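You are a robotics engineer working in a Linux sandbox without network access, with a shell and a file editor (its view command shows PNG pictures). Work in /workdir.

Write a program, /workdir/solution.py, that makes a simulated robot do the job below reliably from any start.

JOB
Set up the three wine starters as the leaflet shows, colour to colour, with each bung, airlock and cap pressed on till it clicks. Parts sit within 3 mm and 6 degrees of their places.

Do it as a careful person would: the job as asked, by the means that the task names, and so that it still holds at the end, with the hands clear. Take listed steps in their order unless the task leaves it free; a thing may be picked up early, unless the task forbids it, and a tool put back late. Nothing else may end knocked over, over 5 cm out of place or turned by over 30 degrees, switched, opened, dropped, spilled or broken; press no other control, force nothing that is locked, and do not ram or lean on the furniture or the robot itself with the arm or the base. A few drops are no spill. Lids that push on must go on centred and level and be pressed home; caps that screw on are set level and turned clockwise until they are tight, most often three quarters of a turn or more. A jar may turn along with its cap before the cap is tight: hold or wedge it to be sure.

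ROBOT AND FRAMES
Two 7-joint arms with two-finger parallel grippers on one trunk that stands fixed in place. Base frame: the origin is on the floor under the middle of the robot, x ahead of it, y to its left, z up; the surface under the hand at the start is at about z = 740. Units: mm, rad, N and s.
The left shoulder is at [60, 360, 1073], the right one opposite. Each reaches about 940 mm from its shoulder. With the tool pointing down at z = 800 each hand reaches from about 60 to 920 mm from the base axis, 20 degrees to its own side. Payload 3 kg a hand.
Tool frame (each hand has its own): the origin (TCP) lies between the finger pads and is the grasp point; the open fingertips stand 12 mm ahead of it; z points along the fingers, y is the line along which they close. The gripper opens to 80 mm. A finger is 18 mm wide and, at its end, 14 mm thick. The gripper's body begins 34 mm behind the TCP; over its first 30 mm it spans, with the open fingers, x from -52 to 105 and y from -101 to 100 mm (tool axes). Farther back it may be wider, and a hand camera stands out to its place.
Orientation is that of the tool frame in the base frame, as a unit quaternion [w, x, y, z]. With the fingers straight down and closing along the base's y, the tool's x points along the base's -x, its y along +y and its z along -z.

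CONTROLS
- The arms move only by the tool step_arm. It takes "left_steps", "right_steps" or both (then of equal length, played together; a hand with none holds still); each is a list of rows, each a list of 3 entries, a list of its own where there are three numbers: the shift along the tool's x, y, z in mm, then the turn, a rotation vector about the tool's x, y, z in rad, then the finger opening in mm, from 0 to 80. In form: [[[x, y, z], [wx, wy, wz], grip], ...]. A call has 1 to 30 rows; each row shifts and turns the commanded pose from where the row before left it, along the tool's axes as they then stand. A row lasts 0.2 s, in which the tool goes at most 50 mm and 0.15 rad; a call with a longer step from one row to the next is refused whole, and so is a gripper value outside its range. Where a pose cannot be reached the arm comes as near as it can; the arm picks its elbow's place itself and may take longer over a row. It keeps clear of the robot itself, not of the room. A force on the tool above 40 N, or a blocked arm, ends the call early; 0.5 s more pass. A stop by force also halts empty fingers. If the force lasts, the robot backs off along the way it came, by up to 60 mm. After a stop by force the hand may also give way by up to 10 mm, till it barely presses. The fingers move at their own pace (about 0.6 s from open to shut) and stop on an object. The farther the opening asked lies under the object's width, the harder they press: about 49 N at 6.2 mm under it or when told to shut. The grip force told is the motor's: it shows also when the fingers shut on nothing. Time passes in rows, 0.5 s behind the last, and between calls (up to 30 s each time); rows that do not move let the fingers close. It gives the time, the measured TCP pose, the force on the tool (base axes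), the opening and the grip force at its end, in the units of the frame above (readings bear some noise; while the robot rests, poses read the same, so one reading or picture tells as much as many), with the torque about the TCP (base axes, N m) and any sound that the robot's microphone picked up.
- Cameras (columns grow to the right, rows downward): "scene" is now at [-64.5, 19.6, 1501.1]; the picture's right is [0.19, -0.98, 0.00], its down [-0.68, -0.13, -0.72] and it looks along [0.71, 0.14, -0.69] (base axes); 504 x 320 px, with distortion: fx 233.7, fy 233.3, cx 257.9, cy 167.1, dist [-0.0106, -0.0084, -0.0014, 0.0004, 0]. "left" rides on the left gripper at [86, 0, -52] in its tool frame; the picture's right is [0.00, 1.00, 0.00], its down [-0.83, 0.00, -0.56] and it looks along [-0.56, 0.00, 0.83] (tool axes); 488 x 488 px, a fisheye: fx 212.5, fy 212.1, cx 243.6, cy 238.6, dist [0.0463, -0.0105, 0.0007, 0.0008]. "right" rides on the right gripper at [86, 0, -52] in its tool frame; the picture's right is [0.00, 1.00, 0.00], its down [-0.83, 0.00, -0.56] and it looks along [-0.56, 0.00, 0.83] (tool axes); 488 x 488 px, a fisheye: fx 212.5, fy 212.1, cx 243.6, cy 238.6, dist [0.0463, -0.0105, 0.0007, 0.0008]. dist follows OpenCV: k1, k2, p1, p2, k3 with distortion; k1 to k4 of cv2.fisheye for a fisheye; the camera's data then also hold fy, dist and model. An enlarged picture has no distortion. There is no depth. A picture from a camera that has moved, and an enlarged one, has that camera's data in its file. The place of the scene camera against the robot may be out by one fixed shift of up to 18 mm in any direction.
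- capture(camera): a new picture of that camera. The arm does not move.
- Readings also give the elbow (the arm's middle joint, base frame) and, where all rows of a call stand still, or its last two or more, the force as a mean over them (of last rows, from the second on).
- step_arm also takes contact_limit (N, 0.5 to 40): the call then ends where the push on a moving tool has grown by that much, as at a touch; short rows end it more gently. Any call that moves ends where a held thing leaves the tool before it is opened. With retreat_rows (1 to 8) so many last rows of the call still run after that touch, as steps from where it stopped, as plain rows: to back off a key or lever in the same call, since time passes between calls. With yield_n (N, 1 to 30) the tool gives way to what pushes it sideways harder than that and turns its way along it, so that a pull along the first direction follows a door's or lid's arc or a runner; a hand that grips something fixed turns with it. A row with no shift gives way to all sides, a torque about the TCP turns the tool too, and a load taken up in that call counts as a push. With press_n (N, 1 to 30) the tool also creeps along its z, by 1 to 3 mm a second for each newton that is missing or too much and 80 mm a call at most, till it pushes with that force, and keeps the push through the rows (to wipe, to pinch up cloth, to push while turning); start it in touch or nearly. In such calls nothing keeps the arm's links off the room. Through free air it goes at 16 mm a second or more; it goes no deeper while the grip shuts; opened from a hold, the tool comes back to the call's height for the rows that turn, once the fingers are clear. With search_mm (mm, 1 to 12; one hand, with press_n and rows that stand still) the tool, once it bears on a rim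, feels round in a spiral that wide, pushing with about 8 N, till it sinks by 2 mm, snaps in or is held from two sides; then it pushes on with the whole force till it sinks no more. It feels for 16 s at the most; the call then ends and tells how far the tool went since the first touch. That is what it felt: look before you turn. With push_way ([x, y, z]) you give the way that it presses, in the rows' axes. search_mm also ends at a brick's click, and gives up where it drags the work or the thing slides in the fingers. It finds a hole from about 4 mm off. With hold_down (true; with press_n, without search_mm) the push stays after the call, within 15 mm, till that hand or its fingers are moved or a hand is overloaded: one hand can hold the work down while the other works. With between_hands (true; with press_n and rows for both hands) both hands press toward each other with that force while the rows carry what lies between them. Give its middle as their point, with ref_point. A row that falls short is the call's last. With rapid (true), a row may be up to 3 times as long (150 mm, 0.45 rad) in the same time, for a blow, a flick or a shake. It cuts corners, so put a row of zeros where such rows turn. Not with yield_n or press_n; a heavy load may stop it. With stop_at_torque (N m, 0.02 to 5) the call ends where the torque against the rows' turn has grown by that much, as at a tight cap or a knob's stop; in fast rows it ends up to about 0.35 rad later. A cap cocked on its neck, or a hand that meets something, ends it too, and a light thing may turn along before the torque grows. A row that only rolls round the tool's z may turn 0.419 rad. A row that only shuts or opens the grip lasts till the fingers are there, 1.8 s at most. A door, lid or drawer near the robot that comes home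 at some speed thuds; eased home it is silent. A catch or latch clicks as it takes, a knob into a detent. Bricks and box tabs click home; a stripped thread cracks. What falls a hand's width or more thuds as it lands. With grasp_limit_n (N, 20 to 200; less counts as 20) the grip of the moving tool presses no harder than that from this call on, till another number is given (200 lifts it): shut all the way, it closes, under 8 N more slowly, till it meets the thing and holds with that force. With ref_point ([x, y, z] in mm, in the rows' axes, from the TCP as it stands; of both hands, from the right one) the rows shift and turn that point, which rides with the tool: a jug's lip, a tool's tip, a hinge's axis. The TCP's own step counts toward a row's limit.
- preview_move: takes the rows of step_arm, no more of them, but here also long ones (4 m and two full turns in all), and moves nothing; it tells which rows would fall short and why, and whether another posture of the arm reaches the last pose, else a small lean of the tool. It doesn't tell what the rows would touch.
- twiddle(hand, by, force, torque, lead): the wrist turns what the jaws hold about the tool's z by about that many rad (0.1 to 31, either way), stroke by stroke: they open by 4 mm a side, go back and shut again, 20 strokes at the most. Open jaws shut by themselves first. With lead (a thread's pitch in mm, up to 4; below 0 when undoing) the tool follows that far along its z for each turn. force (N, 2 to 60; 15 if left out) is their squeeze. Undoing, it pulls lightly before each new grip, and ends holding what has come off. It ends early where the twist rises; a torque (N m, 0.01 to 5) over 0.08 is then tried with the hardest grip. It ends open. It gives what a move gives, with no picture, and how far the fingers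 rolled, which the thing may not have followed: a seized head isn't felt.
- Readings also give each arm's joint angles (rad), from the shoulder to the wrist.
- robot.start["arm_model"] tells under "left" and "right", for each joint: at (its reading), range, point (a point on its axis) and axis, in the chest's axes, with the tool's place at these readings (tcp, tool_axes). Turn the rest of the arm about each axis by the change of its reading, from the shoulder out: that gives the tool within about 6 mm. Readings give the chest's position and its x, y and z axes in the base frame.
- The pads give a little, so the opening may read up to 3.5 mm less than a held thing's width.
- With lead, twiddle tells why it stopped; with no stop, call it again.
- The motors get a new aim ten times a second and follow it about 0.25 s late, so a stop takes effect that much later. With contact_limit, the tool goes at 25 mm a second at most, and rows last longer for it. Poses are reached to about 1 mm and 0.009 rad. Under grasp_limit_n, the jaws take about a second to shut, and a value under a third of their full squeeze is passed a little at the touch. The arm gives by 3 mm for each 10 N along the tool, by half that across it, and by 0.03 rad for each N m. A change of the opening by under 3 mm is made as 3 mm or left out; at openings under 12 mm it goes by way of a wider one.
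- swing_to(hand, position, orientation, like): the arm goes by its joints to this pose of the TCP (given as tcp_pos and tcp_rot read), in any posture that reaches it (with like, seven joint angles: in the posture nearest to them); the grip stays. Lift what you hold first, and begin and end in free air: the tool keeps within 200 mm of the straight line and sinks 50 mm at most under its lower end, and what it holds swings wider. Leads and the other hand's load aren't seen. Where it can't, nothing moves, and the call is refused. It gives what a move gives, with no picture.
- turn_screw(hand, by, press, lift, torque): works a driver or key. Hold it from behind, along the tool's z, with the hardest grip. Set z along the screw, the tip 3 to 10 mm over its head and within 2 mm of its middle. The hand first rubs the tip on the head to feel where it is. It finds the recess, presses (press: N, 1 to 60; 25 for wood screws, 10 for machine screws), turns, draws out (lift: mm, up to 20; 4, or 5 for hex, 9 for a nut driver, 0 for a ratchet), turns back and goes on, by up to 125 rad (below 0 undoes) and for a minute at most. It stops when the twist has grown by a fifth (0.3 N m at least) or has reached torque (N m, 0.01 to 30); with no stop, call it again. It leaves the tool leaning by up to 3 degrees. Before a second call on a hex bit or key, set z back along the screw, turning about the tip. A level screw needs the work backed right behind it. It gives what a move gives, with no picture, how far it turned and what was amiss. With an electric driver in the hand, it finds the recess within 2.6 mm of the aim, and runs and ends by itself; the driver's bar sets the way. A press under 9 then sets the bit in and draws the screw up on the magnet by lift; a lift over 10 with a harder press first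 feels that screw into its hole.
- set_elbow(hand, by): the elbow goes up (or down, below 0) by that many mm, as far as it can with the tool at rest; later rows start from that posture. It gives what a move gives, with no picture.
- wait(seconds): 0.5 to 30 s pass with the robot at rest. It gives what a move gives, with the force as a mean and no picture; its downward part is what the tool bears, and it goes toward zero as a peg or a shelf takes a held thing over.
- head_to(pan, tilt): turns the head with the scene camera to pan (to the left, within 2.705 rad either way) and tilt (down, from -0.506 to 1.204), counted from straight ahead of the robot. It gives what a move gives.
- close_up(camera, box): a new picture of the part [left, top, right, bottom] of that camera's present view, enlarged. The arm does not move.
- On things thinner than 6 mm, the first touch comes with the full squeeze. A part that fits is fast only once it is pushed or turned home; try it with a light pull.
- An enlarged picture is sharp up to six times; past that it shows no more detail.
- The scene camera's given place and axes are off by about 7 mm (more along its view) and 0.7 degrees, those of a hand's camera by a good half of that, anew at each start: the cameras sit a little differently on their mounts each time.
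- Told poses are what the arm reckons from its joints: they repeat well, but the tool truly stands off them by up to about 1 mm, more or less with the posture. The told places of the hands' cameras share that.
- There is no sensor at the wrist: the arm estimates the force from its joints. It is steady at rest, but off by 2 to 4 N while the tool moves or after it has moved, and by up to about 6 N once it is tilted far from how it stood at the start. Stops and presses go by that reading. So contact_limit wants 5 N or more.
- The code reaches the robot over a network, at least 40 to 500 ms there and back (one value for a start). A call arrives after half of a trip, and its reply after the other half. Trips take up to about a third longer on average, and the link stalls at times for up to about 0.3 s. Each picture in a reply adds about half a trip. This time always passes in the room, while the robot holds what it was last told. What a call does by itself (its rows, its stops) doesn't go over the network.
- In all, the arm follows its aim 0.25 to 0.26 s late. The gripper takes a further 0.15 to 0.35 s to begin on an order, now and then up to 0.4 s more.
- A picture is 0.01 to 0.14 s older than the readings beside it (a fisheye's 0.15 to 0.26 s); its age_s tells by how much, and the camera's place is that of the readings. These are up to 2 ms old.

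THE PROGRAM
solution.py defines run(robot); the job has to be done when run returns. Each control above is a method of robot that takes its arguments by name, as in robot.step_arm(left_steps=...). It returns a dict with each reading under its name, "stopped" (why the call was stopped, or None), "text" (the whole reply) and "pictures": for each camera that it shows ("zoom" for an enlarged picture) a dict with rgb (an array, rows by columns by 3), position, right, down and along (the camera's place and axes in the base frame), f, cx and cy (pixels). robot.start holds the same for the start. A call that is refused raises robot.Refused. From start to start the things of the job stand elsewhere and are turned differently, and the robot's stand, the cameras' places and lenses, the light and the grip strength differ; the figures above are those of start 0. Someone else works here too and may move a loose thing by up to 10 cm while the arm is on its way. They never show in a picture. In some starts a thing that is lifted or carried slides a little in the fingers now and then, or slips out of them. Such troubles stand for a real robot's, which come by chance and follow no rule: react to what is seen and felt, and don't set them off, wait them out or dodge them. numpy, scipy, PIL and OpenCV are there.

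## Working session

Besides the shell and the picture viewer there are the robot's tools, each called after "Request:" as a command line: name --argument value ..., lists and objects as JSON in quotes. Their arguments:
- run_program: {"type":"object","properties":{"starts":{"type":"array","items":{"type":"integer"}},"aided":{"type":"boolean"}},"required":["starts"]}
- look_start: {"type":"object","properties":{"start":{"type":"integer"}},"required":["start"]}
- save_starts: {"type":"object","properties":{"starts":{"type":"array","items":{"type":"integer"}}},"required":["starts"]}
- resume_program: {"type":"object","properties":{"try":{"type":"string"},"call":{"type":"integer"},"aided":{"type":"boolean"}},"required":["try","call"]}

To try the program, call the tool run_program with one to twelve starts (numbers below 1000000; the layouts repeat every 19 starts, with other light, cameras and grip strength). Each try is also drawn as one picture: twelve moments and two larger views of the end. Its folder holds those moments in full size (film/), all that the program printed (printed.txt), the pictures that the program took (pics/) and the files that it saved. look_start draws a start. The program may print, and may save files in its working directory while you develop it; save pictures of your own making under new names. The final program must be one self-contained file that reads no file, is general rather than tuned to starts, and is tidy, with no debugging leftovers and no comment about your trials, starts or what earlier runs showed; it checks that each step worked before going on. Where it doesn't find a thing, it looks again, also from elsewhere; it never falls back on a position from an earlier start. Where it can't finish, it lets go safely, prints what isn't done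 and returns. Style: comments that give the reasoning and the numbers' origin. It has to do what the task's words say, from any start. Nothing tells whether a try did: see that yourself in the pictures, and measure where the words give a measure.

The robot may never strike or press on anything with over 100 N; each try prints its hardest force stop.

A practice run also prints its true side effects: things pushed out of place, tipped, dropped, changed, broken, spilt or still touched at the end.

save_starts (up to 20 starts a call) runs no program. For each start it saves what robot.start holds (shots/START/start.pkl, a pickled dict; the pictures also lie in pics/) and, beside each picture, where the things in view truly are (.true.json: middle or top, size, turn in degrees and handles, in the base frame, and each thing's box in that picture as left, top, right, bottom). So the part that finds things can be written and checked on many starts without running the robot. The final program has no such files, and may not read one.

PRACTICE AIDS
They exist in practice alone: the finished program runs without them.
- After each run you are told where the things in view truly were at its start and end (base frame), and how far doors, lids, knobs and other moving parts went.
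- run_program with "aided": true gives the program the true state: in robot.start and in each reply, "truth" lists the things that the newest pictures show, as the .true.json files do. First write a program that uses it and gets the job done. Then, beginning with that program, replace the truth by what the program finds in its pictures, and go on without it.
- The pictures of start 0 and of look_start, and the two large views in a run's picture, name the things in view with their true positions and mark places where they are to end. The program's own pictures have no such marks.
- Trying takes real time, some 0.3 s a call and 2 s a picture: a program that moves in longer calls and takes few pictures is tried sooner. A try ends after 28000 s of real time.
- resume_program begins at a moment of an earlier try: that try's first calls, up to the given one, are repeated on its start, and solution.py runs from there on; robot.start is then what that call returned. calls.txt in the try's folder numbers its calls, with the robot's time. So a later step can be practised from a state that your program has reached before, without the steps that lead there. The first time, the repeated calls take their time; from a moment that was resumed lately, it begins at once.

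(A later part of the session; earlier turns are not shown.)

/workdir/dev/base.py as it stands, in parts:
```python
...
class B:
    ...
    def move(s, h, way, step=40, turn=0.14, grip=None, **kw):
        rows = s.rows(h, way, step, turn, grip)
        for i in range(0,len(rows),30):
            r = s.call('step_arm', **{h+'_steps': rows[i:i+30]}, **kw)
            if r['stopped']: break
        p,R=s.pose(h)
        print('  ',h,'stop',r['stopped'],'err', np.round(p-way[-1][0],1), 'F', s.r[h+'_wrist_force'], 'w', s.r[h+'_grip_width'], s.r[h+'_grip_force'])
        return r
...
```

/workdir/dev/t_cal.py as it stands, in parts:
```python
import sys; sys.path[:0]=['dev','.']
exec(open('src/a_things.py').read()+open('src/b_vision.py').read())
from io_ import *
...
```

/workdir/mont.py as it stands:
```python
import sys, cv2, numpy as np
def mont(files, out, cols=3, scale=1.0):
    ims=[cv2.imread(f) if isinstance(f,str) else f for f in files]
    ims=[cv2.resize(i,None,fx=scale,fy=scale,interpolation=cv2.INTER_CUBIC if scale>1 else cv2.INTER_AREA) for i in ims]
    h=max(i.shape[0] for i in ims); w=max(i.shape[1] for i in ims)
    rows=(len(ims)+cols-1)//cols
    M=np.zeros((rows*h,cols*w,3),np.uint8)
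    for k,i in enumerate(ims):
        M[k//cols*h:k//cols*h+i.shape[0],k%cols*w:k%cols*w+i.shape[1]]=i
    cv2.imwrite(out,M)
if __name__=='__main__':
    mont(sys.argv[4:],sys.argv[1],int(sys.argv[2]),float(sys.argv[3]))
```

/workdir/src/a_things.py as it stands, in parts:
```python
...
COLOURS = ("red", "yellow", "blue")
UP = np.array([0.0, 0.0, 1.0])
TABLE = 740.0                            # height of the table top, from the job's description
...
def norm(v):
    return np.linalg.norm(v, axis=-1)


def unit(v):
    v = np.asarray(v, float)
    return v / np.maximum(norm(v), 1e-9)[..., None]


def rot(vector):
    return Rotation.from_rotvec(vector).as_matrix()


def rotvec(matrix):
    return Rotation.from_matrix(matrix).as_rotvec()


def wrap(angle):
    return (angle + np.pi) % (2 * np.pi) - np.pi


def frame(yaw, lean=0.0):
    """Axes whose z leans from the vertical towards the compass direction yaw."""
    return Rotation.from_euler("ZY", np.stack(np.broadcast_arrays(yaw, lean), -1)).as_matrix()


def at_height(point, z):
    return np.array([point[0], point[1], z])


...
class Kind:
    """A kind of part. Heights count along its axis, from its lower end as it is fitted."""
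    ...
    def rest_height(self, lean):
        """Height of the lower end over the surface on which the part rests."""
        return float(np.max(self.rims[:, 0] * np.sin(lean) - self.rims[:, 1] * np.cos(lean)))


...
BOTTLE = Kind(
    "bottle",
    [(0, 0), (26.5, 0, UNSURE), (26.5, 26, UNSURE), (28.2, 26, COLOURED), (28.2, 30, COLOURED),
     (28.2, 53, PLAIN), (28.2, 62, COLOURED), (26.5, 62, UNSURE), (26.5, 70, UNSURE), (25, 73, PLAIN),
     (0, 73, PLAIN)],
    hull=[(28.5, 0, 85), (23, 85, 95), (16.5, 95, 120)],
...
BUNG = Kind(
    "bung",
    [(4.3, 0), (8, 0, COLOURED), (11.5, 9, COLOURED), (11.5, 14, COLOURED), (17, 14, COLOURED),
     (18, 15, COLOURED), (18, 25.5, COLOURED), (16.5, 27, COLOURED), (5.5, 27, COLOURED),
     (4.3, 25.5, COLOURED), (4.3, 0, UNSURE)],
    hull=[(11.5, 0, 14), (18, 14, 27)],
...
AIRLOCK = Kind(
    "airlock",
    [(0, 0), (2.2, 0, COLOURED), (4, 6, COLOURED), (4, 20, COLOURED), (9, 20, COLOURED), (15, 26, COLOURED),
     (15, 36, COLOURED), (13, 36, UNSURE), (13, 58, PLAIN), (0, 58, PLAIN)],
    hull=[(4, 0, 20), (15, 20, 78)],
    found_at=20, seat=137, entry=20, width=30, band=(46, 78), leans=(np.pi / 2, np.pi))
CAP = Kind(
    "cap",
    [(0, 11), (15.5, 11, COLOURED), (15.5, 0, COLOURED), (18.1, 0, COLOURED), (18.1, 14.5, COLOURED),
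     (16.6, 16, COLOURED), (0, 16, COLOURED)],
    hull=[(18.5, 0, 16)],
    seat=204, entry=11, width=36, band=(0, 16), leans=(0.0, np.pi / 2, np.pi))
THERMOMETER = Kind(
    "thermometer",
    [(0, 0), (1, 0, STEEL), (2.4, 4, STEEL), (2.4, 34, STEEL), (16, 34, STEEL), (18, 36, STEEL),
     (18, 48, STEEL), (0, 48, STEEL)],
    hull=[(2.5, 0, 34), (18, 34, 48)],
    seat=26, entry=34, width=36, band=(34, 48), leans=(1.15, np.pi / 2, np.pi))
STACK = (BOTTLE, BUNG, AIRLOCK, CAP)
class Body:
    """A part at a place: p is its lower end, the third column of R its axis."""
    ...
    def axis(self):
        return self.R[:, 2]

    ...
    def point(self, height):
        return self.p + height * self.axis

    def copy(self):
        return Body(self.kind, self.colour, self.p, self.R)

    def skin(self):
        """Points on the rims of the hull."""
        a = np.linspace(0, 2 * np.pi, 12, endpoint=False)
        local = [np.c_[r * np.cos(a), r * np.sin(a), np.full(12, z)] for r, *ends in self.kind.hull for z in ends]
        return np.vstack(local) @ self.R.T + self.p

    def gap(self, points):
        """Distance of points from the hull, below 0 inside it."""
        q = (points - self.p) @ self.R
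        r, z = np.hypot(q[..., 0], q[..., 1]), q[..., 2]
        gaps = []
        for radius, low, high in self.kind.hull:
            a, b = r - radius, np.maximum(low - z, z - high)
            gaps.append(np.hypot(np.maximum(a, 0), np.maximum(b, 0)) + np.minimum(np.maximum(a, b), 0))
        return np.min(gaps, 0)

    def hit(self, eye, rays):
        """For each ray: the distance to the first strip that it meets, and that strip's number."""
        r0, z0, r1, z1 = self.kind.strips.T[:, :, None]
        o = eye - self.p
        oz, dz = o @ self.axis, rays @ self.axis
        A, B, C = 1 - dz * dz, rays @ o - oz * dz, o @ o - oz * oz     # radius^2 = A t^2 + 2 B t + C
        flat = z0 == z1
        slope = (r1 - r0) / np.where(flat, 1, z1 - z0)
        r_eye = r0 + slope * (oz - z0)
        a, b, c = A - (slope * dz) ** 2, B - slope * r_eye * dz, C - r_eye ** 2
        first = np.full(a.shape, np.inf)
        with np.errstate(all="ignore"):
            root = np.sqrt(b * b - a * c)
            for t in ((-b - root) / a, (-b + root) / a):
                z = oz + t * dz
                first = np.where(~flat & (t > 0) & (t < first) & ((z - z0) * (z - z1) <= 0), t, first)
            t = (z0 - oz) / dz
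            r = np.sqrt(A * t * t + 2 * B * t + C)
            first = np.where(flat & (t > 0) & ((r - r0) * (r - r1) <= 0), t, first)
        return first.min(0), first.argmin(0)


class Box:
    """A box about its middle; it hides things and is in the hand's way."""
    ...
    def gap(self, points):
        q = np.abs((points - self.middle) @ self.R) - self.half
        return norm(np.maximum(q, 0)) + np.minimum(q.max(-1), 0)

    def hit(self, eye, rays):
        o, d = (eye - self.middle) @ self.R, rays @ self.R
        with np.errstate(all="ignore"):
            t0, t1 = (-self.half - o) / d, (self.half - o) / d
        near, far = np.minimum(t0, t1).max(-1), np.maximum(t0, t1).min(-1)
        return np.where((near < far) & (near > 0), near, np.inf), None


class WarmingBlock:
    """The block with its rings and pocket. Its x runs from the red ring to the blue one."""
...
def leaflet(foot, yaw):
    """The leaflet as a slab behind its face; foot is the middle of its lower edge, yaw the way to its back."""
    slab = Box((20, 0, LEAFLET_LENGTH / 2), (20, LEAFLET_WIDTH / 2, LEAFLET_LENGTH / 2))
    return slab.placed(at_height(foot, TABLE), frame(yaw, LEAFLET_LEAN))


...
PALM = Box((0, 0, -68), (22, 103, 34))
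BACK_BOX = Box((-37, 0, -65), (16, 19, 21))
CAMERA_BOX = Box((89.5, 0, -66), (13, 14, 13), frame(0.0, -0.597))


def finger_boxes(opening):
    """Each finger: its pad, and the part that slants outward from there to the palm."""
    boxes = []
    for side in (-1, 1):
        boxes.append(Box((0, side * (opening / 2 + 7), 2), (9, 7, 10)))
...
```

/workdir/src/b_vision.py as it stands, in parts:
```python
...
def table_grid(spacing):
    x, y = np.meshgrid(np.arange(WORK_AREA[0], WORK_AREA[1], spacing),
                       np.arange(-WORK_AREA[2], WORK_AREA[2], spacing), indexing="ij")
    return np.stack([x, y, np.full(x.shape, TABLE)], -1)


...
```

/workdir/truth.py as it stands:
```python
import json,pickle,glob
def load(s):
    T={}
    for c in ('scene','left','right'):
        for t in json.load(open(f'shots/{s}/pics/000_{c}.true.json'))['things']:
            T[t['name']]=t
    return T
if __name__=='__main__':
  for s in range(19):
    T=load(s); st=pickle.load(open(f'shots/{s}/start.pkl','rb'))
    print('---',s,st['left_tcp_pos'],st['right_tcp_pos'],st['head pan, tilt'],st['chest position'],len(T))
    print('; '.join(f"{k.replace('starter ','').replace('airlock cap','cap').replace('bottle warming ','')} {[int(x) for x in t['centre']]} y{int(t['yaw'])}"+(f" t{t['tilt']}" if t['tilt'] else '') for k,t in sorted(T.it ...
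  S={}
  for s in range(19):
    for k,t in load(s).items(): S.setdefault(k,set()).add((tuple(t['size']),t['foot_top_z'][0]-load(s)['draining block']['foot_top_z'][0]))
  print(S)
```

```bash
cd /workdir; python3 - <<'E'
import re
s=open('src/a_things.py').read()
a=s.index('    def skin(self):\n        """Points on the rims of the hull."""'); b=s.index('    def hit(self, eye, rays):\n        """For each ray')
s=s[:a]+'''    def pieces(self):
        """Points on the rims of each cylinder of the hull."""
        a = np.linspace(0, 2 * np.pi, 24, endpoint=False)
        return [np.vstack([np.c_[r * np.cos(a), r * np.sin(a), np.full(24, z)] for z in ends]) @ self.R.T + self.p
                for r, *ends in self.kind.hull]

    def skin(self):
        return np.vstack(self.pieces())

'''+s[b:]
a=s.index('    def gap(self, points):\n        q = np.abs('); b=s.index('    def hit(self, eye, rays):\n        o, d')
s=s[:a]+'''    def pieces(self):
        """The corners of slices of the box, thin enough to follow its lean in steps of 5 mm."""
        count = 1 + int(2 * self.half[2] * norm(self.R[:2, 2]) / 5)
        cuts = np.linspace(-1, 1, count + 1)
        return [np.array([(x, y, z) for x in (-1, 1) for y in (-1, 1) for z in ends]) * self.half @ self.R.T
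                + self.middle for ends in zip(cuts, cuts[1:])]

'''+s[b:]
s=s.replace('''def at_height(point, z):''','''def tool_axes(yaw, tilt=0.0):
    """Tool axes with the fingers down, turned by yaw and tilted about the line along which they close.

    A tilt below 0 lowers the camera's side; at yaw 0 the fingers then point ahead.
    """
    return frame(yaw, np.pi + np.asarray(tilt))


def at_height(point, z):''')
s=s.replace('''CAMERA_BOX = Box((89.5, 0, -66), (13, 14, 13), frame(0.0, -0.597))
''','''CAMERA_BOX = Box((89.5, 0, -66), (13, 14, 13), frame(0.0, -0.597))
CAMERA_STALK = Box((50, 0, -80), (33, 8, 8), frame(0.0, -0.38))
WRIST = Body(Kind("wrist", [], hull=[(46, -215, -160), (46, -160, -105)]), None, (0, 0, 0))
WRIST_KNOBS = [Box((-60, side * 60, -122), (18, 18, 18)) for side in (-1, 1)]
HAND_POINTS = np.vstack([WRIST.skin()] + [box.skin(12) for box in (PALM, BACK_BOX, CAMERA_BOX, CAMERA_STALK,
                                                                   *WRIST_KNOBS)])
''')
s=s.rstrip()+'''


def finger_points(opening):
    return np.vstack([box.skin(9) for box in finger_boxes(opening)])


'''
open('src/a_things.py','w').write(s)
E
cat > src/c_plan.py <<'E'
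# ----------------------------------------------------------------------------- where a hand can go

class Relief:
    """Height maps of things, in cells of 1 mm.

    Nothing overhangs in them, so a hand that is clear at a pose is also clear on its way straight down to it.
    """
    CORNER, CELLS = np.array([-100, -1100]), np.array([1400, 2200])

    def __init__(self, things):
        self.pieces = sorted((piece for thing in things for piece in thing.pieces()), key=lambda c: c[:, 2].max())
        self.maps = {}

    def cells(self, points):
        return np.clip(points[..., :2] - self.CORNER + 0.5, 0, self.CELLS - 1).astype(np.int32)

    def height(self, points, margin):
        """The top of the highest thing within margin of each point's plumb line."""
        if margin not in self.maps:
            grid = self.maps[margin] = np.full(self.CELLS[::-1], TABLE, np.float32)
            for piece in self.pieces:
                hull, top = cv2.convexHull(self.cells(piece)), float(piece[:, 2].max())
                cv2.fillConvexPoly(grid, hull, top)
                cv2.polylines(grid, [hull], True, top, 2 * margin)
        cells = self.cells(points)
        return self.maps[margin][cells[..., 1], cells[..., 0]]


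def carried(points, p, R):
    """Points given in the tool frame, for each of several poses."""
    return np.float32(points) @ np.float32(R).swapaxes(-1, -2) + np.float32(p)[:, None]


class Linkage:
    """An arm's joints, to judge which poses it reaches in its usual posture, with the elbow up."""
    FREE = [0, 1, 3, 4, 5, 6]      # the third joint swings the elbow sideways, and is left at 0
    HIGH = 1035.0                  # TCP height at which any part passes over finished starters

    def __init__(self, start, side):
        model = {key: np.array(value, float) for key, value in start["arm_model"][side].items()}
        origin, chest = np.array(start["chest position"], float), np.array(start["chest axes"], float)
        self.at, self.range = model["at"], model["range"]
        self.points, self.axes = origin + model["point"] @ chest, unit(model["axis"] @ chest)
        self.tool = origin + model["tcp"] @ chest, model["tool_axes"] @ chest
        self.shoulder, self.sense = self.points[0], np.sign(self.axes[0, 2])

    def forward(self, q):
        """For rows of joint angles: a point on each joint's axis, the axes, and the tool's pose."""
        R, t, points, axes = np.tile(np.eye(3), (len(q), 1, 1)), np.zeros((len(q), 3)), [], []
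        for j in range(7):
            points.append(R @ self.points[j] + t)
            axes.append(R @ self.axes[j])
            R = R @ rot(np.outer(q[:, j] - self.at[j], self.axes[j]))
            t = points[-1] - R @ self.points[j]
        return np.stack(points, 1), np.stack(axes, 1), R @ self.tool[0] + t, R @ self.tool[1].T

    def bearing(self, p):
        return np.arctan2(p[..., 1] - self.shoulder[1], p[..., 0] - self.shoulder[0])

    def yaw(self, p, R):
        """The tool's turn about the vertical, counted within the range that the last joint allows there."""
        yaw = np.arctan2(-R[..., 1, 0] - R[..., 0, 1], R[..., 1, 1] - R[..., 0, 0])
        middle = self.bearing(p) - self.sense * self.range[6].mean()
        return middle + wrap(yaw - middle)

    def solve(self, p, R):
        """Joint angles for poses, by damped Newton steps; also the joints' places and whether the poses were met."""
        q = np.tile([0, 0.4, 0, 1.6, 0, 1.1, 0], (len(p), 1))
        q[:, 0] = self.sense * self.bearing(p)
        q[:, 6] = q[:, 0] - self.sense * self.yaw(p, R)
        for _ in range(11):
            points, axes, tcp, tool = self.forward(q)
            miss = np.c_[(p - tcp) / 300, rotvec(R @ tool.swapaxes(1, 2))]      # 300 mm count like 1 rad
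            slopes = np.concatenate([np.cross(axes, (tcp[:, None] - points) / 300), axes], -1)[:, self.FREE]
            step = np.linalg.solve(slopes @ slopes.swapaxes(1, 2) + 0.003 * np.eye(6), slopes @ miss[..., None])[..., 0]
            q[:, self.FREE] += step * np.minimum(1, 0.5 / (norm(step) + 1e-9))[:, None]
        return q, points, norm(miss) < 0.01

    def strain(self, p, R, relief):
        """A cost for the posture at each pose, endless where it is out of reach or the forearm meets something.

        The arm is stretched where the fourth joint nears 0.47, and its wrist may flip where the sixth nears 0.
        """
        q, points, met = self.solve(p, R)
        room = np.minimum(q - self.range[:, 0], self.range[:, 1] - q).min(1)
        forearm = points[:, 4:5] + np.array([0, 0.3, 0.6])[:, None] * (points[:, 3:4] - points[:, 4:5])
        clear = (forearm[..., 2] - 65 > relief.height(forearm, 70)).all(1)
        cost = (np.maximum(0.9 - q[:, 3], 0) * 4 + np.maximum(0.5 - q[:, 5], 0) * 6
                + np.maximum(np.abs(q[:, 4]) - 1.0, 0) * 3 + np.maximum(0.5 - room, 0))
        fine = met & clear & (room > 0.15) & (q[:, 3] > 0.6) & (q[:, 5] > 0.1) & (np.abs(q[:, 4]) < 1.7)
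        return np.where(fine, cost, np.inf)

    def cost(self, p, R, opening, relief):
        """A cost for going down to each pose from high above. It grows with tilt, nearness to things and strain."""
        cost = 1.5 * np.arccos(np.clip(-R[:, 2, 2], -1, 1)) ** 2
        fingers, hand = carried(finger_points(opening), p, R), carried(HAND_POINTS, p, R)
        # Things are known to 1 or 2 mm; the fingers have to go close, the rest of the hand should not.
        for margin, price in ((1, np.inf), (3, 1.5), (6, 0.4)):
            cost[(fingers[..., 2] < relief.height(fingers, margin) + 1).any(1)] += price
        for margin, price in ((3, np.inf), (6, 2.5), (12, 0.8), (20, 0.3)):
            cost[(hand[..., 2] < relief.height(hand, margin) + margin).any(1)] += price
        for place in (p, np.c_[p[:, :2], np.maximum(p[:, 2], self.HIGH)]):
            left = np.isfinite(cost)
            if left.any():
                cost[left] += self.strain(place[left], R[left], relief)
        return cost


# ----------------------------------------------------------------------------- how to hold a part

SLANTS = np.radians(np.arange(-180, 180, 5))      # from the part's axis to the fingers, about the closing line
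SPINS = np.radians(np.arange(0, 360, 10))         # round the part's axis
MOST_TILT = np.radians(56)                        # beyond it the wrist comes down among the things
SPARE = 10.0                                      # how much wider than a part the fingers open


@dataclass
class Grip:
    """How a part lies in the fingers; height is where the TCP is on its axis."""
    slant: float
    height: float
    spin: float

    def pose(self, body):
        return body.point(self.height), body.R @ tool_axes(self.spin, self.slant)


def grip_heights(body):
    """For each slant: as deep as the pads can go, with their corners (12 ahead, 9 aside) 2 mm inside the band."""
    depth = 12 * np.abs(np.cos(SLANTS)) + 9 * np.abs(np.sin(SLANTS)) + 2
    low, high = body.kind.band
    return high - depth if body.lean > 2.4 else low + depth


def rate_grips(linkage, bodies, heights, relief, wanted=True):
    """For each of bodies and each wanted slant: the cost of holding it so with the best spin, and that spin."""
    turns = tool_axes(SPINS[None, :].repeat(len(SLANTS), 0).ravel(), SLANTS.repeat(len(SPINS)))
    axes, ends = np.array([body.R for body in bodies]), np.array([body.p for body in bodies])
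    rises = np.einsum("bi,tij->btj", axes[:, 2], turns)      # how much each tool axis points up
    usable = (rises[..., 2] < -np.cos(MOST_TILT)) & (np.abs(rises[..., 1]) < 0.05)
    body, turn = np.nonzero(usable & np.broadcast_to(wanted, SLANTS.shape).repeat(len(SPINS)))
    cost = np.full(usable.shape, np.inf)
    for first in range(0, len(body), 2000):
        b, t = body[first:first + 2000], turn[first:first + 2000]
        p = ends[b] + axes[b, :, 2] * heights[t // len(SPINS), None]
        cost[b, t] = linkage.cost(p, axes[b] @ turns[t], bodies[0].kind.width + SPARE, relief)
    cost = cost.reshape(len(bodies), len(SLANTS), len(SPINS))
    return cost.min(-1), SPINS[cost.argmin(-1)]


@dataclass
class Move:
    """One arm takes a part with one grip, and sets it down at a place with the hand turned by another spin."""
    cost: float
    arm: object
    take: Grip
    put: Grip
    place: Body


def best_moves(arms, part, places, around_part, around_places):
    """For each of places, the cheapest move of the part to it."""
    heights, options = grip_heights(part), []
    for arm in arms:
        take, take_spins = rate_grips(arm.linkage, [part], heights, around_part)
        put, put_spins = rate_grips(arm.linkage, places, heights, around_places, np.isfinite(take[0]))
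        options.append([Move(take[0, k] + put[n, k], arm, Grip(SLANTS[k], heights[k], take_spins[0, k]),
                             Grip(SLANTS[k], heights[k], put_spins[n, k]), places[n])
                        for n, k in enumerate((take + put).argmin(1))])
    return [min(moves, key=lambda move: move.cost) for moves in zip(*options)]


def resting_places(part, relief):
    """Ways in which the part could lie or stand at free spots in the middle of the table, near it or not."""
    grid = table_grid(30).reshape(-1, 3)
    grid = grid[(np.abs(grid[:, 0] - 560) < 170) & (np.abs(grid[:, 1]) < 500)]
    room = sum(relief.height(grid, margin) == TABLE for margin in (50, 90, 130))
    score, spots = np.where(room > 0, room - norm(grid - part.p) / 600, -np.inf), []
    while len(spots) < 6 and np.isfinite(score.max()):
        spots.append(grid[score.argmax()])
        score[norm(grid - spots[-1]) < 100] = -np.inf
    return [Body(part.kind, part.colour, spot + UP * part.kind.rest_height(lean), frame(yaw, lean))
            for spot in spots for lean in part.kind.leans
            for yaw in (SPINS[::3] if np.sin(lean) > 0.1 else [0.0])]


def plan_move(arms, part, goal, around_part, around_goal):
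    """The move to the goal or, where no one grip serves at both ends, the best first move of two. Else None."""
    direct, = best_moves(arms, part, [goal], around_part, around_goal)
    if np.isfinite(direct.cost):
        return direct
    places = resting_places(part, around_part)
    moves = [m for m in best_moves(arms, part, places, around_part, around_part) if np.isfinite(m.cost)] if places else []
    if not moves:
        return None
    heights, onward = grip_heights(goal), np.full(len(moves), np.inf)
    for arm in arms:
        put = rate_grips(arm.linkage, [goal], heights, around_goal)[0]
        take = rate_grips(arm.linkage, [move.place for move in moves], heights, around_part, np.isfinite(put[0]))[0]
        onward = np.minimum(onward, (take + put).min(1))
    totals = onward + [move.cost for move in moves]
    return moves[totals.argmin()] if np.isfinite(totals.min()) else None


E
cat > dev/world.py <<'E'
import sys,pickle,json,glob,time; sys.path[:0]=['dev','.']
from truth import load
NAMES={'damson':'red','elderflower':'yellow','bilberry':'blue'}
def truth_bodies(T):
    parts={}; other={}
    for n,t in T.items():
        c=np.array(t['centre'],float); w=n.split(); col=NAMES.get(w[0],w[0]); yaw=np.radians(t['yaw'])
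        kind={'bottle':BOTTLE,'bung':BUNG,'airlock':AIRLOCK,'cap':CAP,'thermometer':THERMOMETER}.get(w[-1])
        if kind:
            b=Body(kind,None if kind is THERMOMETER else col,c,frame(yaw,np.radians(t['tilt']))); b.p=c-b.axis*kind.height/2; parts[kind.name,b.colour]=b
        elif n=='bottle warming block':
            other['block']=WarmingBlock(at_height(c,764)-20*frame(yaw)[:,0],yaw)
        elif n=='draining block': other['drainer']=Box(c,(100,50,20),frame(yaw))
        elif n=='leaflet': other['leaflet']=leaflet(c-96*frame(yaw+np.pi/2)[:,0],yaw+np.pi/2)
    return parts,other
def all_truth(s):
    T=load(s)
    if 'leaflet' not in T:
        for s2 in (s%19,s%19+19):
            T2=load(s2)
            if 'leaflet' in T2: T['leaflet']=T2['leaflet']
    return T
E
cat > dev/t_plan.py <<'E'
exec(open('src/a_things.py').read()+open('src/b_vision.py').read()+open('src/c_plan.py').read()+open('dev/world.py').read())
class A:
    def __init__(s,st,side): s.side=side; s.linkage=Linkage(st,side)
def goal_of(part,block):
    base=block.pocket if part.kind is THERMOMETER else block.rings[part.colour]
    return Body(part.kind,part.colour,at_height(base.p,TABLE+part.kind.seat))
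for s in map(int,sys.argv[1:]):
    st=pickle.load(open(f'shots/{s}/start.pkl','rb')); arms=[A(st,'left'),A(st,'right')]
    T=all_truth(s); parts,o=truth_bodies(T); block=o['block']
    if 'leaflet' not in o:
        far=max(b.p[0]+b.kind.radius for b in parts.values()); o['leaflet']=leaflet([max(far+20,780),100,0],0.)
    out=[]; t0=time.time()
    for key in [(k.name,c) for k in STACK for c in COLOURS]+[('thermometer',None)]:
        part=parts[key]; goal=goal_of(part,block)
        sides=(np.pi/2,-np.pi/2) if key[1] is None and 0.1<part.lean<3 else (0,)
        for side in sides:
            if side: 
                t=T['dial thermometer']; part.R=frame(np.radians(t['yaw'])+side,np.radians(t['tilt'])); part.p=np.array(t['centre'])-24*part.axis
            for leg in range(2):
                things=[*block.things(),o['drainer'],o['leaflet'],*[b for b in parts.values() if b is not part]]
                rel=Relief(things); rel2=Relief([t for t in things if t.colour is None or t.colour!=part.colour or norm(t.p[:2]-goal.p[:2])>5])
                m=plan_move(arms,part,goal,rel,rel2)
                if m is None: out.append(f'{part}: NONE'); break
                out.append(f"{(key[1] or 'T')[0]}{key[0][:3]} {m.arm.side[0]}{np.degrees(m.take.slant):.0f} c{m.cost:.1f}"+('' if m.place is goal else f' via{m.place.p.round()} L{m.place.lean:.1f}'))
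                part.p,part.R=m.place.p.copy(),m.place.R.copy()
                if m.place is goal: break
    print(s,'L' if 'leaflet' in T else '-',f'{time.time()-t0:.0f}s',' | '.join(out),flush=True)
E
time python3 dev/t_plan.py 0 2 4
```

```text
0 - 7s rbot l10 c0.1 | ybot l0 c0.0 | bbot l0 c0.0 | rbun r-25 c1.4 | ybun l10 c1.1 | bbun l10 c0.1 | rair l0 c0.3 | yair r0 c0.0 | bair l0 c0.0 | rcap l-20 c0.4 | ycap l0 c0.0 | bcap l0 c0.0 | thermometer: NONE
2 L 7s rbot l0 c0.0 | ybot l10 c0.2 | bbot r-5 c0.0 | rbun l10 c0.9 | ybun r20 c0.7 | bbun l10 c0.1 | rair r0 c0.3 | yair r0 c0.0 | bair r0 c0.0 | rcap r0 c0.0 | ycap l0 c0.0 | bcap r-5 c0.0 | Tthe l80 c0.5 via[ 410. -200.  742.] L1.1 | Tthe l-35 c1.0 | Tthe l-55 c2.0
4 - 7s rbot l0 c0.0 | ybot l0 c0.0 | bbot l-5 c0.0 | rbun l20 c0.7 | ybun r25 c0.9 | bbun l0 c0.3 | rair l0 c0.3 | yair l0 c0.0 | bair l0 c0.0 | rcap l0 c0.0 | ycap l-5 c0.0 | bcap l20 c0.5 | Tthe l95 c0.7 via[710. 430. 742.] L1.2 | Tthe l-35 c1.0 | Tthe l-50 c6.5
real	0m21.838s
user	0m20.521s
sys	0m1.266s
```

```bash
cd /workdir; sed -i 's/leans=(1.15, np.pi \/ 2, np.pi))/leans=(1.15, 1.66, np.pi))/' src/a_things.py; (python3 dev/t_plan.py 0 1 3 5 6 7 8 9 10 > /tmp/p1 & python3 dev/t_plan.py 11 12 13 14 15 16 17 18 > /tmp/p2; wait; cat /tmp/p1 /tmp/p2)
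```

```text
0 - 7s rbot l10 c0.1 | ybot l0 c0.0 | bbot l0 c0.0 | rbun r-25 c1.4 | ybun l10 c1.1 | bbun l10 c0.1 | rair l0 c0.3 | yair r0 c0.0 | bair l0 c0.0 | rcap l-20 c0.4 | ycap l0 c0.0 | bcap l0 c0.0 | Tthe r-130 c9.0 via[ 650. -470.  762.] L1.7 | Tthe r-45 c10.3
1 - 7s rbot l0 c0.0 | ybot l0 c0.0 | bbot l0 c0.0 | rbun r-15 c3.1 | ybun l10 c0.8 | bbun l20 c0.4 | rair r-5 c0.3 | yair r-5 c0.0 | bair r0 c0.0 | rcap l10 c0.1 | ycap r0 c0.0 | bcap l0 c0.0 | Tthe l-130 c8.9 via[ 410. -140.  762.] L1.7 | Tthe l-55 c2.4
3 L 7s rbot l0 c0.0 | ybot l0 c0.0 | bbot l10 c0.2 | rbun l15 c1.3 | ybun l10 c1.4 | bbun l10 c0.1 | rair l0 c0.3 | yair l0 c0.0 | bair l5 c0.0 | rcap l-10 c0.1 | ycap l5 c0.0 | bcap l5 c0.0 | Tthe r-60 c1.1 via[ 680. -110.  742.] L1.1 | Tthe r50 c1.3 | thermometer: NONE
5 L 7s rbot l0 c0.0 | ybot l0 c0.0 | bbot l-5 c0.0 | rbun l25 c0.9 | ybun r25 c0.9 | bbun l10 c0.1 | rair l0 c0.3 | yair l0 c0.0 | bair l0 c0.0 | rcap l5 c0.0 | ycap l-10 c0.1 | bcap l0 c0.0 | Tthe r-130 c9.3 via[ 410. -470.  762.] L1.7 | Tthe l-55 c3.3
6 L 8s rbot l-5 c0.0 | ybot r-10 c0.1 | bbot l0 c0.0 | rbun r-25 c1.3 | ybun l5 c1.5 | bbun l10 c0.1 | rair r0 c0.3 | yair r0 c0.0 | bair r0 c0.0 | rcap r0 c0.0 | ycap l5 c0.0 | bcap l10 c0.1 | Tthe r100 c0.9 via[ 710. -380.  742.] L1.1 | Tthe r-35 c1.0 | Tthe r-90 c0.3 via[ 650. -470.  742.] L1.1 | Tthe r-35 c1.0
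7 L 8s rbot l0 c0.0 | ybot l0 c0.0 | bbot r0 c0.0 | rbun l20 c0.7 | ybun r15 c1.3 | bbun l0 c0.3 | rair l0 c0.3 | yair l0 c0.0 | bair l0 c0.0 | rcap r0 c0.0 | ycap r-5 c0.0 | bcap l15 c0.3 | Tthe r90 c0.6 via[ 710. -140.  742.] L1.1 | Tthe r45 c1.4 | Tthe r-90 c0.3 via[ 710. -380.  742.] L1.2 | Tthe r55 c1.8
8 - 6s rbot l-5 c0.0 | ybot l0 c0.0 | bbot l-5 c0.1 | rbun l10 c0.8 | ybun r20 c0.7 | bbun l0 c0.3 | rair l0 c0.3 | yair l0 c0.0 | bair l0 c0.0 | rcap l20 c0.5 | ycap l0 c0.0 | bcap l-5 c0.0 | thermometer: NONE | thermometer: NONE
9 L 9s rbot l0 c0.0 | ybot r-5 c0.0 | bbot l0 c0.0 | rbun r-20 c1.3 | ybun l-20 c0.7 | bbun r0 c0.7 | rair r0 c0.3 | yair r0 c0.0 | bair r0 c0.0 | rcap l-10 c0.1 | ycap r0 c0.0 | bcap l-10 c0.1 | Tthe l100 c0.9 via[ 440. -230.  742.] L1.1 | Tthe l55 c1.4 | Tthe l-85 c0.5 via[ 440. -230.  742.] L1.2 | Tthe l55 c1.4
10 - 8s rbot l0 c0.0 | ybot r0 c0.0 | bbot r0 c0.0 | rbun r5 c3.2 | ybun r25 c0.9 | bbun l25 c0.6 | rair r0 c0.3 | yair r0 c0.0 | bair r0 c0.0 | rcap l5 c0.1 | ycap l5 c0.0 | bcap l0 c0.0 | Tthe r90 c1.4 via[410. 220. 742.] L1.2 | Tthe l50 c1.3 | Tthe r-80 c0.5 via[410. 220. 742.] L1.2 | Tthe l50 c1.3
11 - 6s rbot l-10 c0.1 | ybot l0 c0.0 | bbot r0 c0.0 | rbun r-20 c2.5 | ybun l5 c1.5 | bbun l10 c0.1 | rair r-5 c0.3 | yair r-5 c0.0 | bair l0 c0.0 | rcap l10 c0.1 | ycap l-5 c0.0 | bcap l-5 c0.1 | Tthe r50 c1.2 | Tthe r55 c3.2
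12 - 8s rbot r0 c0.0 | ybot l0 c0.0 | bbot l0 c0.0 | rbun l20 c0.8 | ybun r20 c0.7 | bbun l10 c0.1 | rair r0 c0.3 | yair r0 c0.0 | bair r0 c0.0 | rcap l0 c0.0 | ycap l0 c0.0 | bcap l0 c0.0 | Tthe l-30 c1.0 | Tthe l80 c0.5 via[ 410. -320.  742.] L1.1 | Tthe r-35 c1.0
13 L 9s rbot l0 c0.0 | ybot l0 c0.0 | bbot l0 c0.0 | rbun r-25 c1.3 | ybun l15 c0.9 | bbun l20 c0.4 | rair r0 c0.3 | yair r0 c0.0 | bair r0 c0.0 | rcap l0 c0.0 | ycap r0 c0.0 | bcap r0 c0.0 | Tthe l95 c1.5 via[470. 250. 742.] L1.2 | Tthe r55 c1.4 | Tthe l-85 c1.3 via[470. 250. 742.] L1.2 | Tthe r55 c1.4
14 - 7s rbot l0 c0.0 | ybot l5 c0.0 | bbot l0 c0.0 | rbun r-20 c0.7 | ybun l5 c1.5 | bbun l0 c0.3 | rair r0 c0.3 | yair r0 c0.0 | bair r0 c0.0 | rcap l-5 c0.0 | ycap l-5 c0.1 | bcap r0 c0.0 | Tthe r-55 c2.3 | Tthe r110 c1.6 via[ 710. -470.  742.] L1.1 | Tthe r-35 c1.0
15 L 8s rbot l0 c0.0 | ybot l0 c0.0 | bbot l0 c0.0 | rbun r-20 c4.3 | ybun l10 c0.8 | bbun l10 c0.1 | rair l-10 c0.4 | yair r-10 c0.1 | bair l0 c0.0 | rcap r0 c0.0 | ycap l-5 c0.0 | bcap r5 c0.0 | Tthe r90 c0.3 via[ 710. -260.  742.] L1.1 | Tthe r-40 c1.0 | Tthe r-80 c0.2 via[ 710. -260.  742.] L1.1 | Tthe r-40 c1.0
16 L 7s rbot l-10 c0.1 | ybot l0 c0.0 | bbot l0 c0.0 | rbun r25 c0.9 | ybun l10 c0.8 | bbun l20 c0.4 | rair r-5 c0.3 | yair r-5 c0.0 | bair l0 c0.0 | rcap l-5 c0.0 | ycap r0 c0.0 | bcap r0 c0.0 | Tthe r95 c0.4 via[470. 220. 742.] L1.1 | Tthe r-35 c1.1 | Tthe r-55 c2.4
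17 L 7s rbot r0 c0.0 | ybot l0 c0.0 | bbot l5 c0.1 | rbun r-15 c2.7 | ybun l15 c1.1 | bbun l10 c0.1 | rair r0 c0.3 | yair r0 c0.0 | bair r0 c0.0 | rcap l-5 c0.0 | ycap l0 c0.0 | bcap l20 c0.5 | thermometer: NONE | Tthe r80 c0.2 via[440. 250. 742.] L1.2 | Tthe r55 c1.4
18 L 7s rbot l5 c0.0 | ybot l5 c0.2 | bbot l0 c0.0 | rbun l20 c0.7 | ybun r20 c0.7 | bbun l10 c0.3 | rair l0 c0.3 | yair l0 c0.0 | bair l0 c0.0 | rcap r-5 c0.0 | ycap l10 c0.4 | bcap r0 c0.0 | Tthe r-55 c2.6 | Tthe r-55 c3.0
```

```bash
cd /workdir; cat > dev/t_plan2.py <<'E'
exec(open('dev/t_plan.py').read().split('for s in map')[0])
np.set_printoptions(linewidth=200,precision=1,suppress=True)
def show(c): return ' '.join(f'{np.degrees(a):.0f}:{x:.1f}' for a,x in zip(SLANTS,c) if np.isfinite(x))
for s in map(int,sys.argv[1:]):
    st=pickle.load(open(f'shots/{s}/start.pkl','rb')); arms=[A(st,'left'),A(st,'right')]
    T=all_truth(s); parts,o=truth_bodies(T); block=o['block']
    if 'leaflet' not in o:
        far=max(b.p[0]+b.kind.radius for b in parts.values()); o['leaflet']=leaflet([max(far+20,780),100,0],0.)
    part=parts.pop(('thermometer',None))
    for b in parts.values(): g=goal_of(b,block); b.p=g.p
    rel=Relief([*block.things(),o['drainer'],o['leaflet'],*parts.values()]); goal=goal_of(part,block)
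    print('---',s,goal.p)
    for a in arms: print(' goal',a.side,show(rate_grips(a.linkage,[goal],grip_heights(goal),rel)[0][0]))
    for side in (np.pi/2,-np.pi/2):
        t=T['dial thermometer']; part.R=frame(np.radians(t['yaw'])+side,np.radians(t['tilt'])); part.p=np.array(t['centre'])-24*part.axis
        for a in arms: print(' take',part.axis,a.side,show(rate_grips(a.linkage,[part],grip_heights(part),rel)[0][0]))
E
python3 dev/t_plan2.py 8 17 3 0; python3 mont.py /tmp/a.png 3 1.0 shots/8/pics/000_right.png shots/17/pics/000_right.png shots/3/pics/000_right.png
```

```text
--- 8 [510.  293.8 766. ]
 goal left -55:3.3 -50:2.7 -45:2.3 -40:2.0 -35:1.9 -30:1.2 -25:2.6 -20:4.0 -15:5.6 10:4.9 15:2.1 20:1.8 25:1.7 30:2.0 35:2.8 40:3.1 45:2.6 50:3.0 55:3.3
 goal right -45:1.3 -40:1.0 -35:0.7 -30:0.7 -25:0.8 -20:1.6 10:3.7 15:1.2 20:1.3 25:1.4 30:1.5 35:1.7 40:2.2 45:2.0 50:1.4 55:1.6
 take [-0.2 -0.9  0.4] left 
 take [-0.2 -0.9  0.4] right 
 take [0.2 0.9 0.4] left 
 take [0.2 0.9 0.4] right 
--- 17 [297.7  67.3 766. ]
 goal left -15:7.4 10:5.3 15:2.5 20:2.1 25:1.9 30:2.2 35:2.4 40:2.6 45:2.1 50:2.3 55:2.2
 goal right -20:3.1 -15:4.7 10:3.6 15:1.2 20:1.3 25:1.4 30:1.5 35:2.1 40:2.2 45:1.6 50:1.4 55:1.4
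 take [-0.9  0.4 -0. ] left 
 take [-0.9  0.4 -0. ] right -105:5.6
 take [ 0.9 -0.4 -0. ] left -75:0.4 -70:0.2 -65:0.7 65:1.0 70:0.2 75:0.1
 take [ 0.9 -0.4 -0. ] right -80:3.7 -75:0.4 -70:0.2 -65:0.3 -60:0.5 -55:0.6 -50:1.1 -45:2.1 60:1.6 65:0.6 70:0.2 75:0.1 80:0.1 85:0.0 90:0.3 95:1.1
--- 3 [396.2 196.4 766. ]
 goal left -55:2.8 -50:2.5 -45:2.3 -40:2.0 -35:2.1 -30:1.8 -25:2.6 -20:4.3 -15:7.2 5:5.8 10:3.0 15:5.2 20:2.4 25:3.7 30:3.1 35:3.3 40:3.1 45:2.6 50:2.8 55:2.8
 goal right -35:2.0 -30:1.3 -25:2.0 5:3.6 10:1.1 15:3.7 20:1.7 25:1.8 30:1.9 35:2.1 40:2.2 45:1.2 50:1.1 55:1.4
 take [-0.3 -0.9 -0. ] left 
 take [-0.3 -0.9 -0. ] right -60:1.0 -55:1.6 -50:2.1 -45:3.6 60:1.6 65:1.4 70:1.3 75:1.2 80:3.7 85:3.6
 take [ 0.3  0.9 -0. ] left 
 take [ 0.3  0.9 -0. ] right 
--- 0 [594.4   9.1 766. ]
 goal left 10:3.6 15:1.2 20:1.3 25:1.4 30:1.5 35:1.7 40:1.8 45:1.2 50:1.1 55:1.7
 goal right -45:5.2 -40:1.1 -35:0.7 -30:0.7 -25:1.2 -20:1.4 -15:4.1 10:3.8 15:1.2 20:1.3 25:1.4 30:1.5 35:1.7 40:1.9 45:1.9 50:2.3 55:2.9
 take [ 0. -0. -1.] left 
 take [ 0. -0. -1.] right -180:0.2 -175:0.0 -170:0.0 -165:0.1 -160:0.2 -155:0.6 -150:0.7 -145:0.9 -140:1.0 -135:2.0 -130:4.8 150:1.5 155:0.3 160:0.2 165:0.1 170:0.0 175:0.0
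 take [-0.  0. -1.] left 
 take [-0.  0. -1.] right -180:0.2 -175:0.0 -170:0.0 -165:0.1 -160:0.2 -155:0.6 -150:0.7 -145:0.9 -140:1.0 -135:2.0 -130:4.8 150:1.5 155:0.3 160:0.2 165:0.1 170:0.0 175:0.0
```

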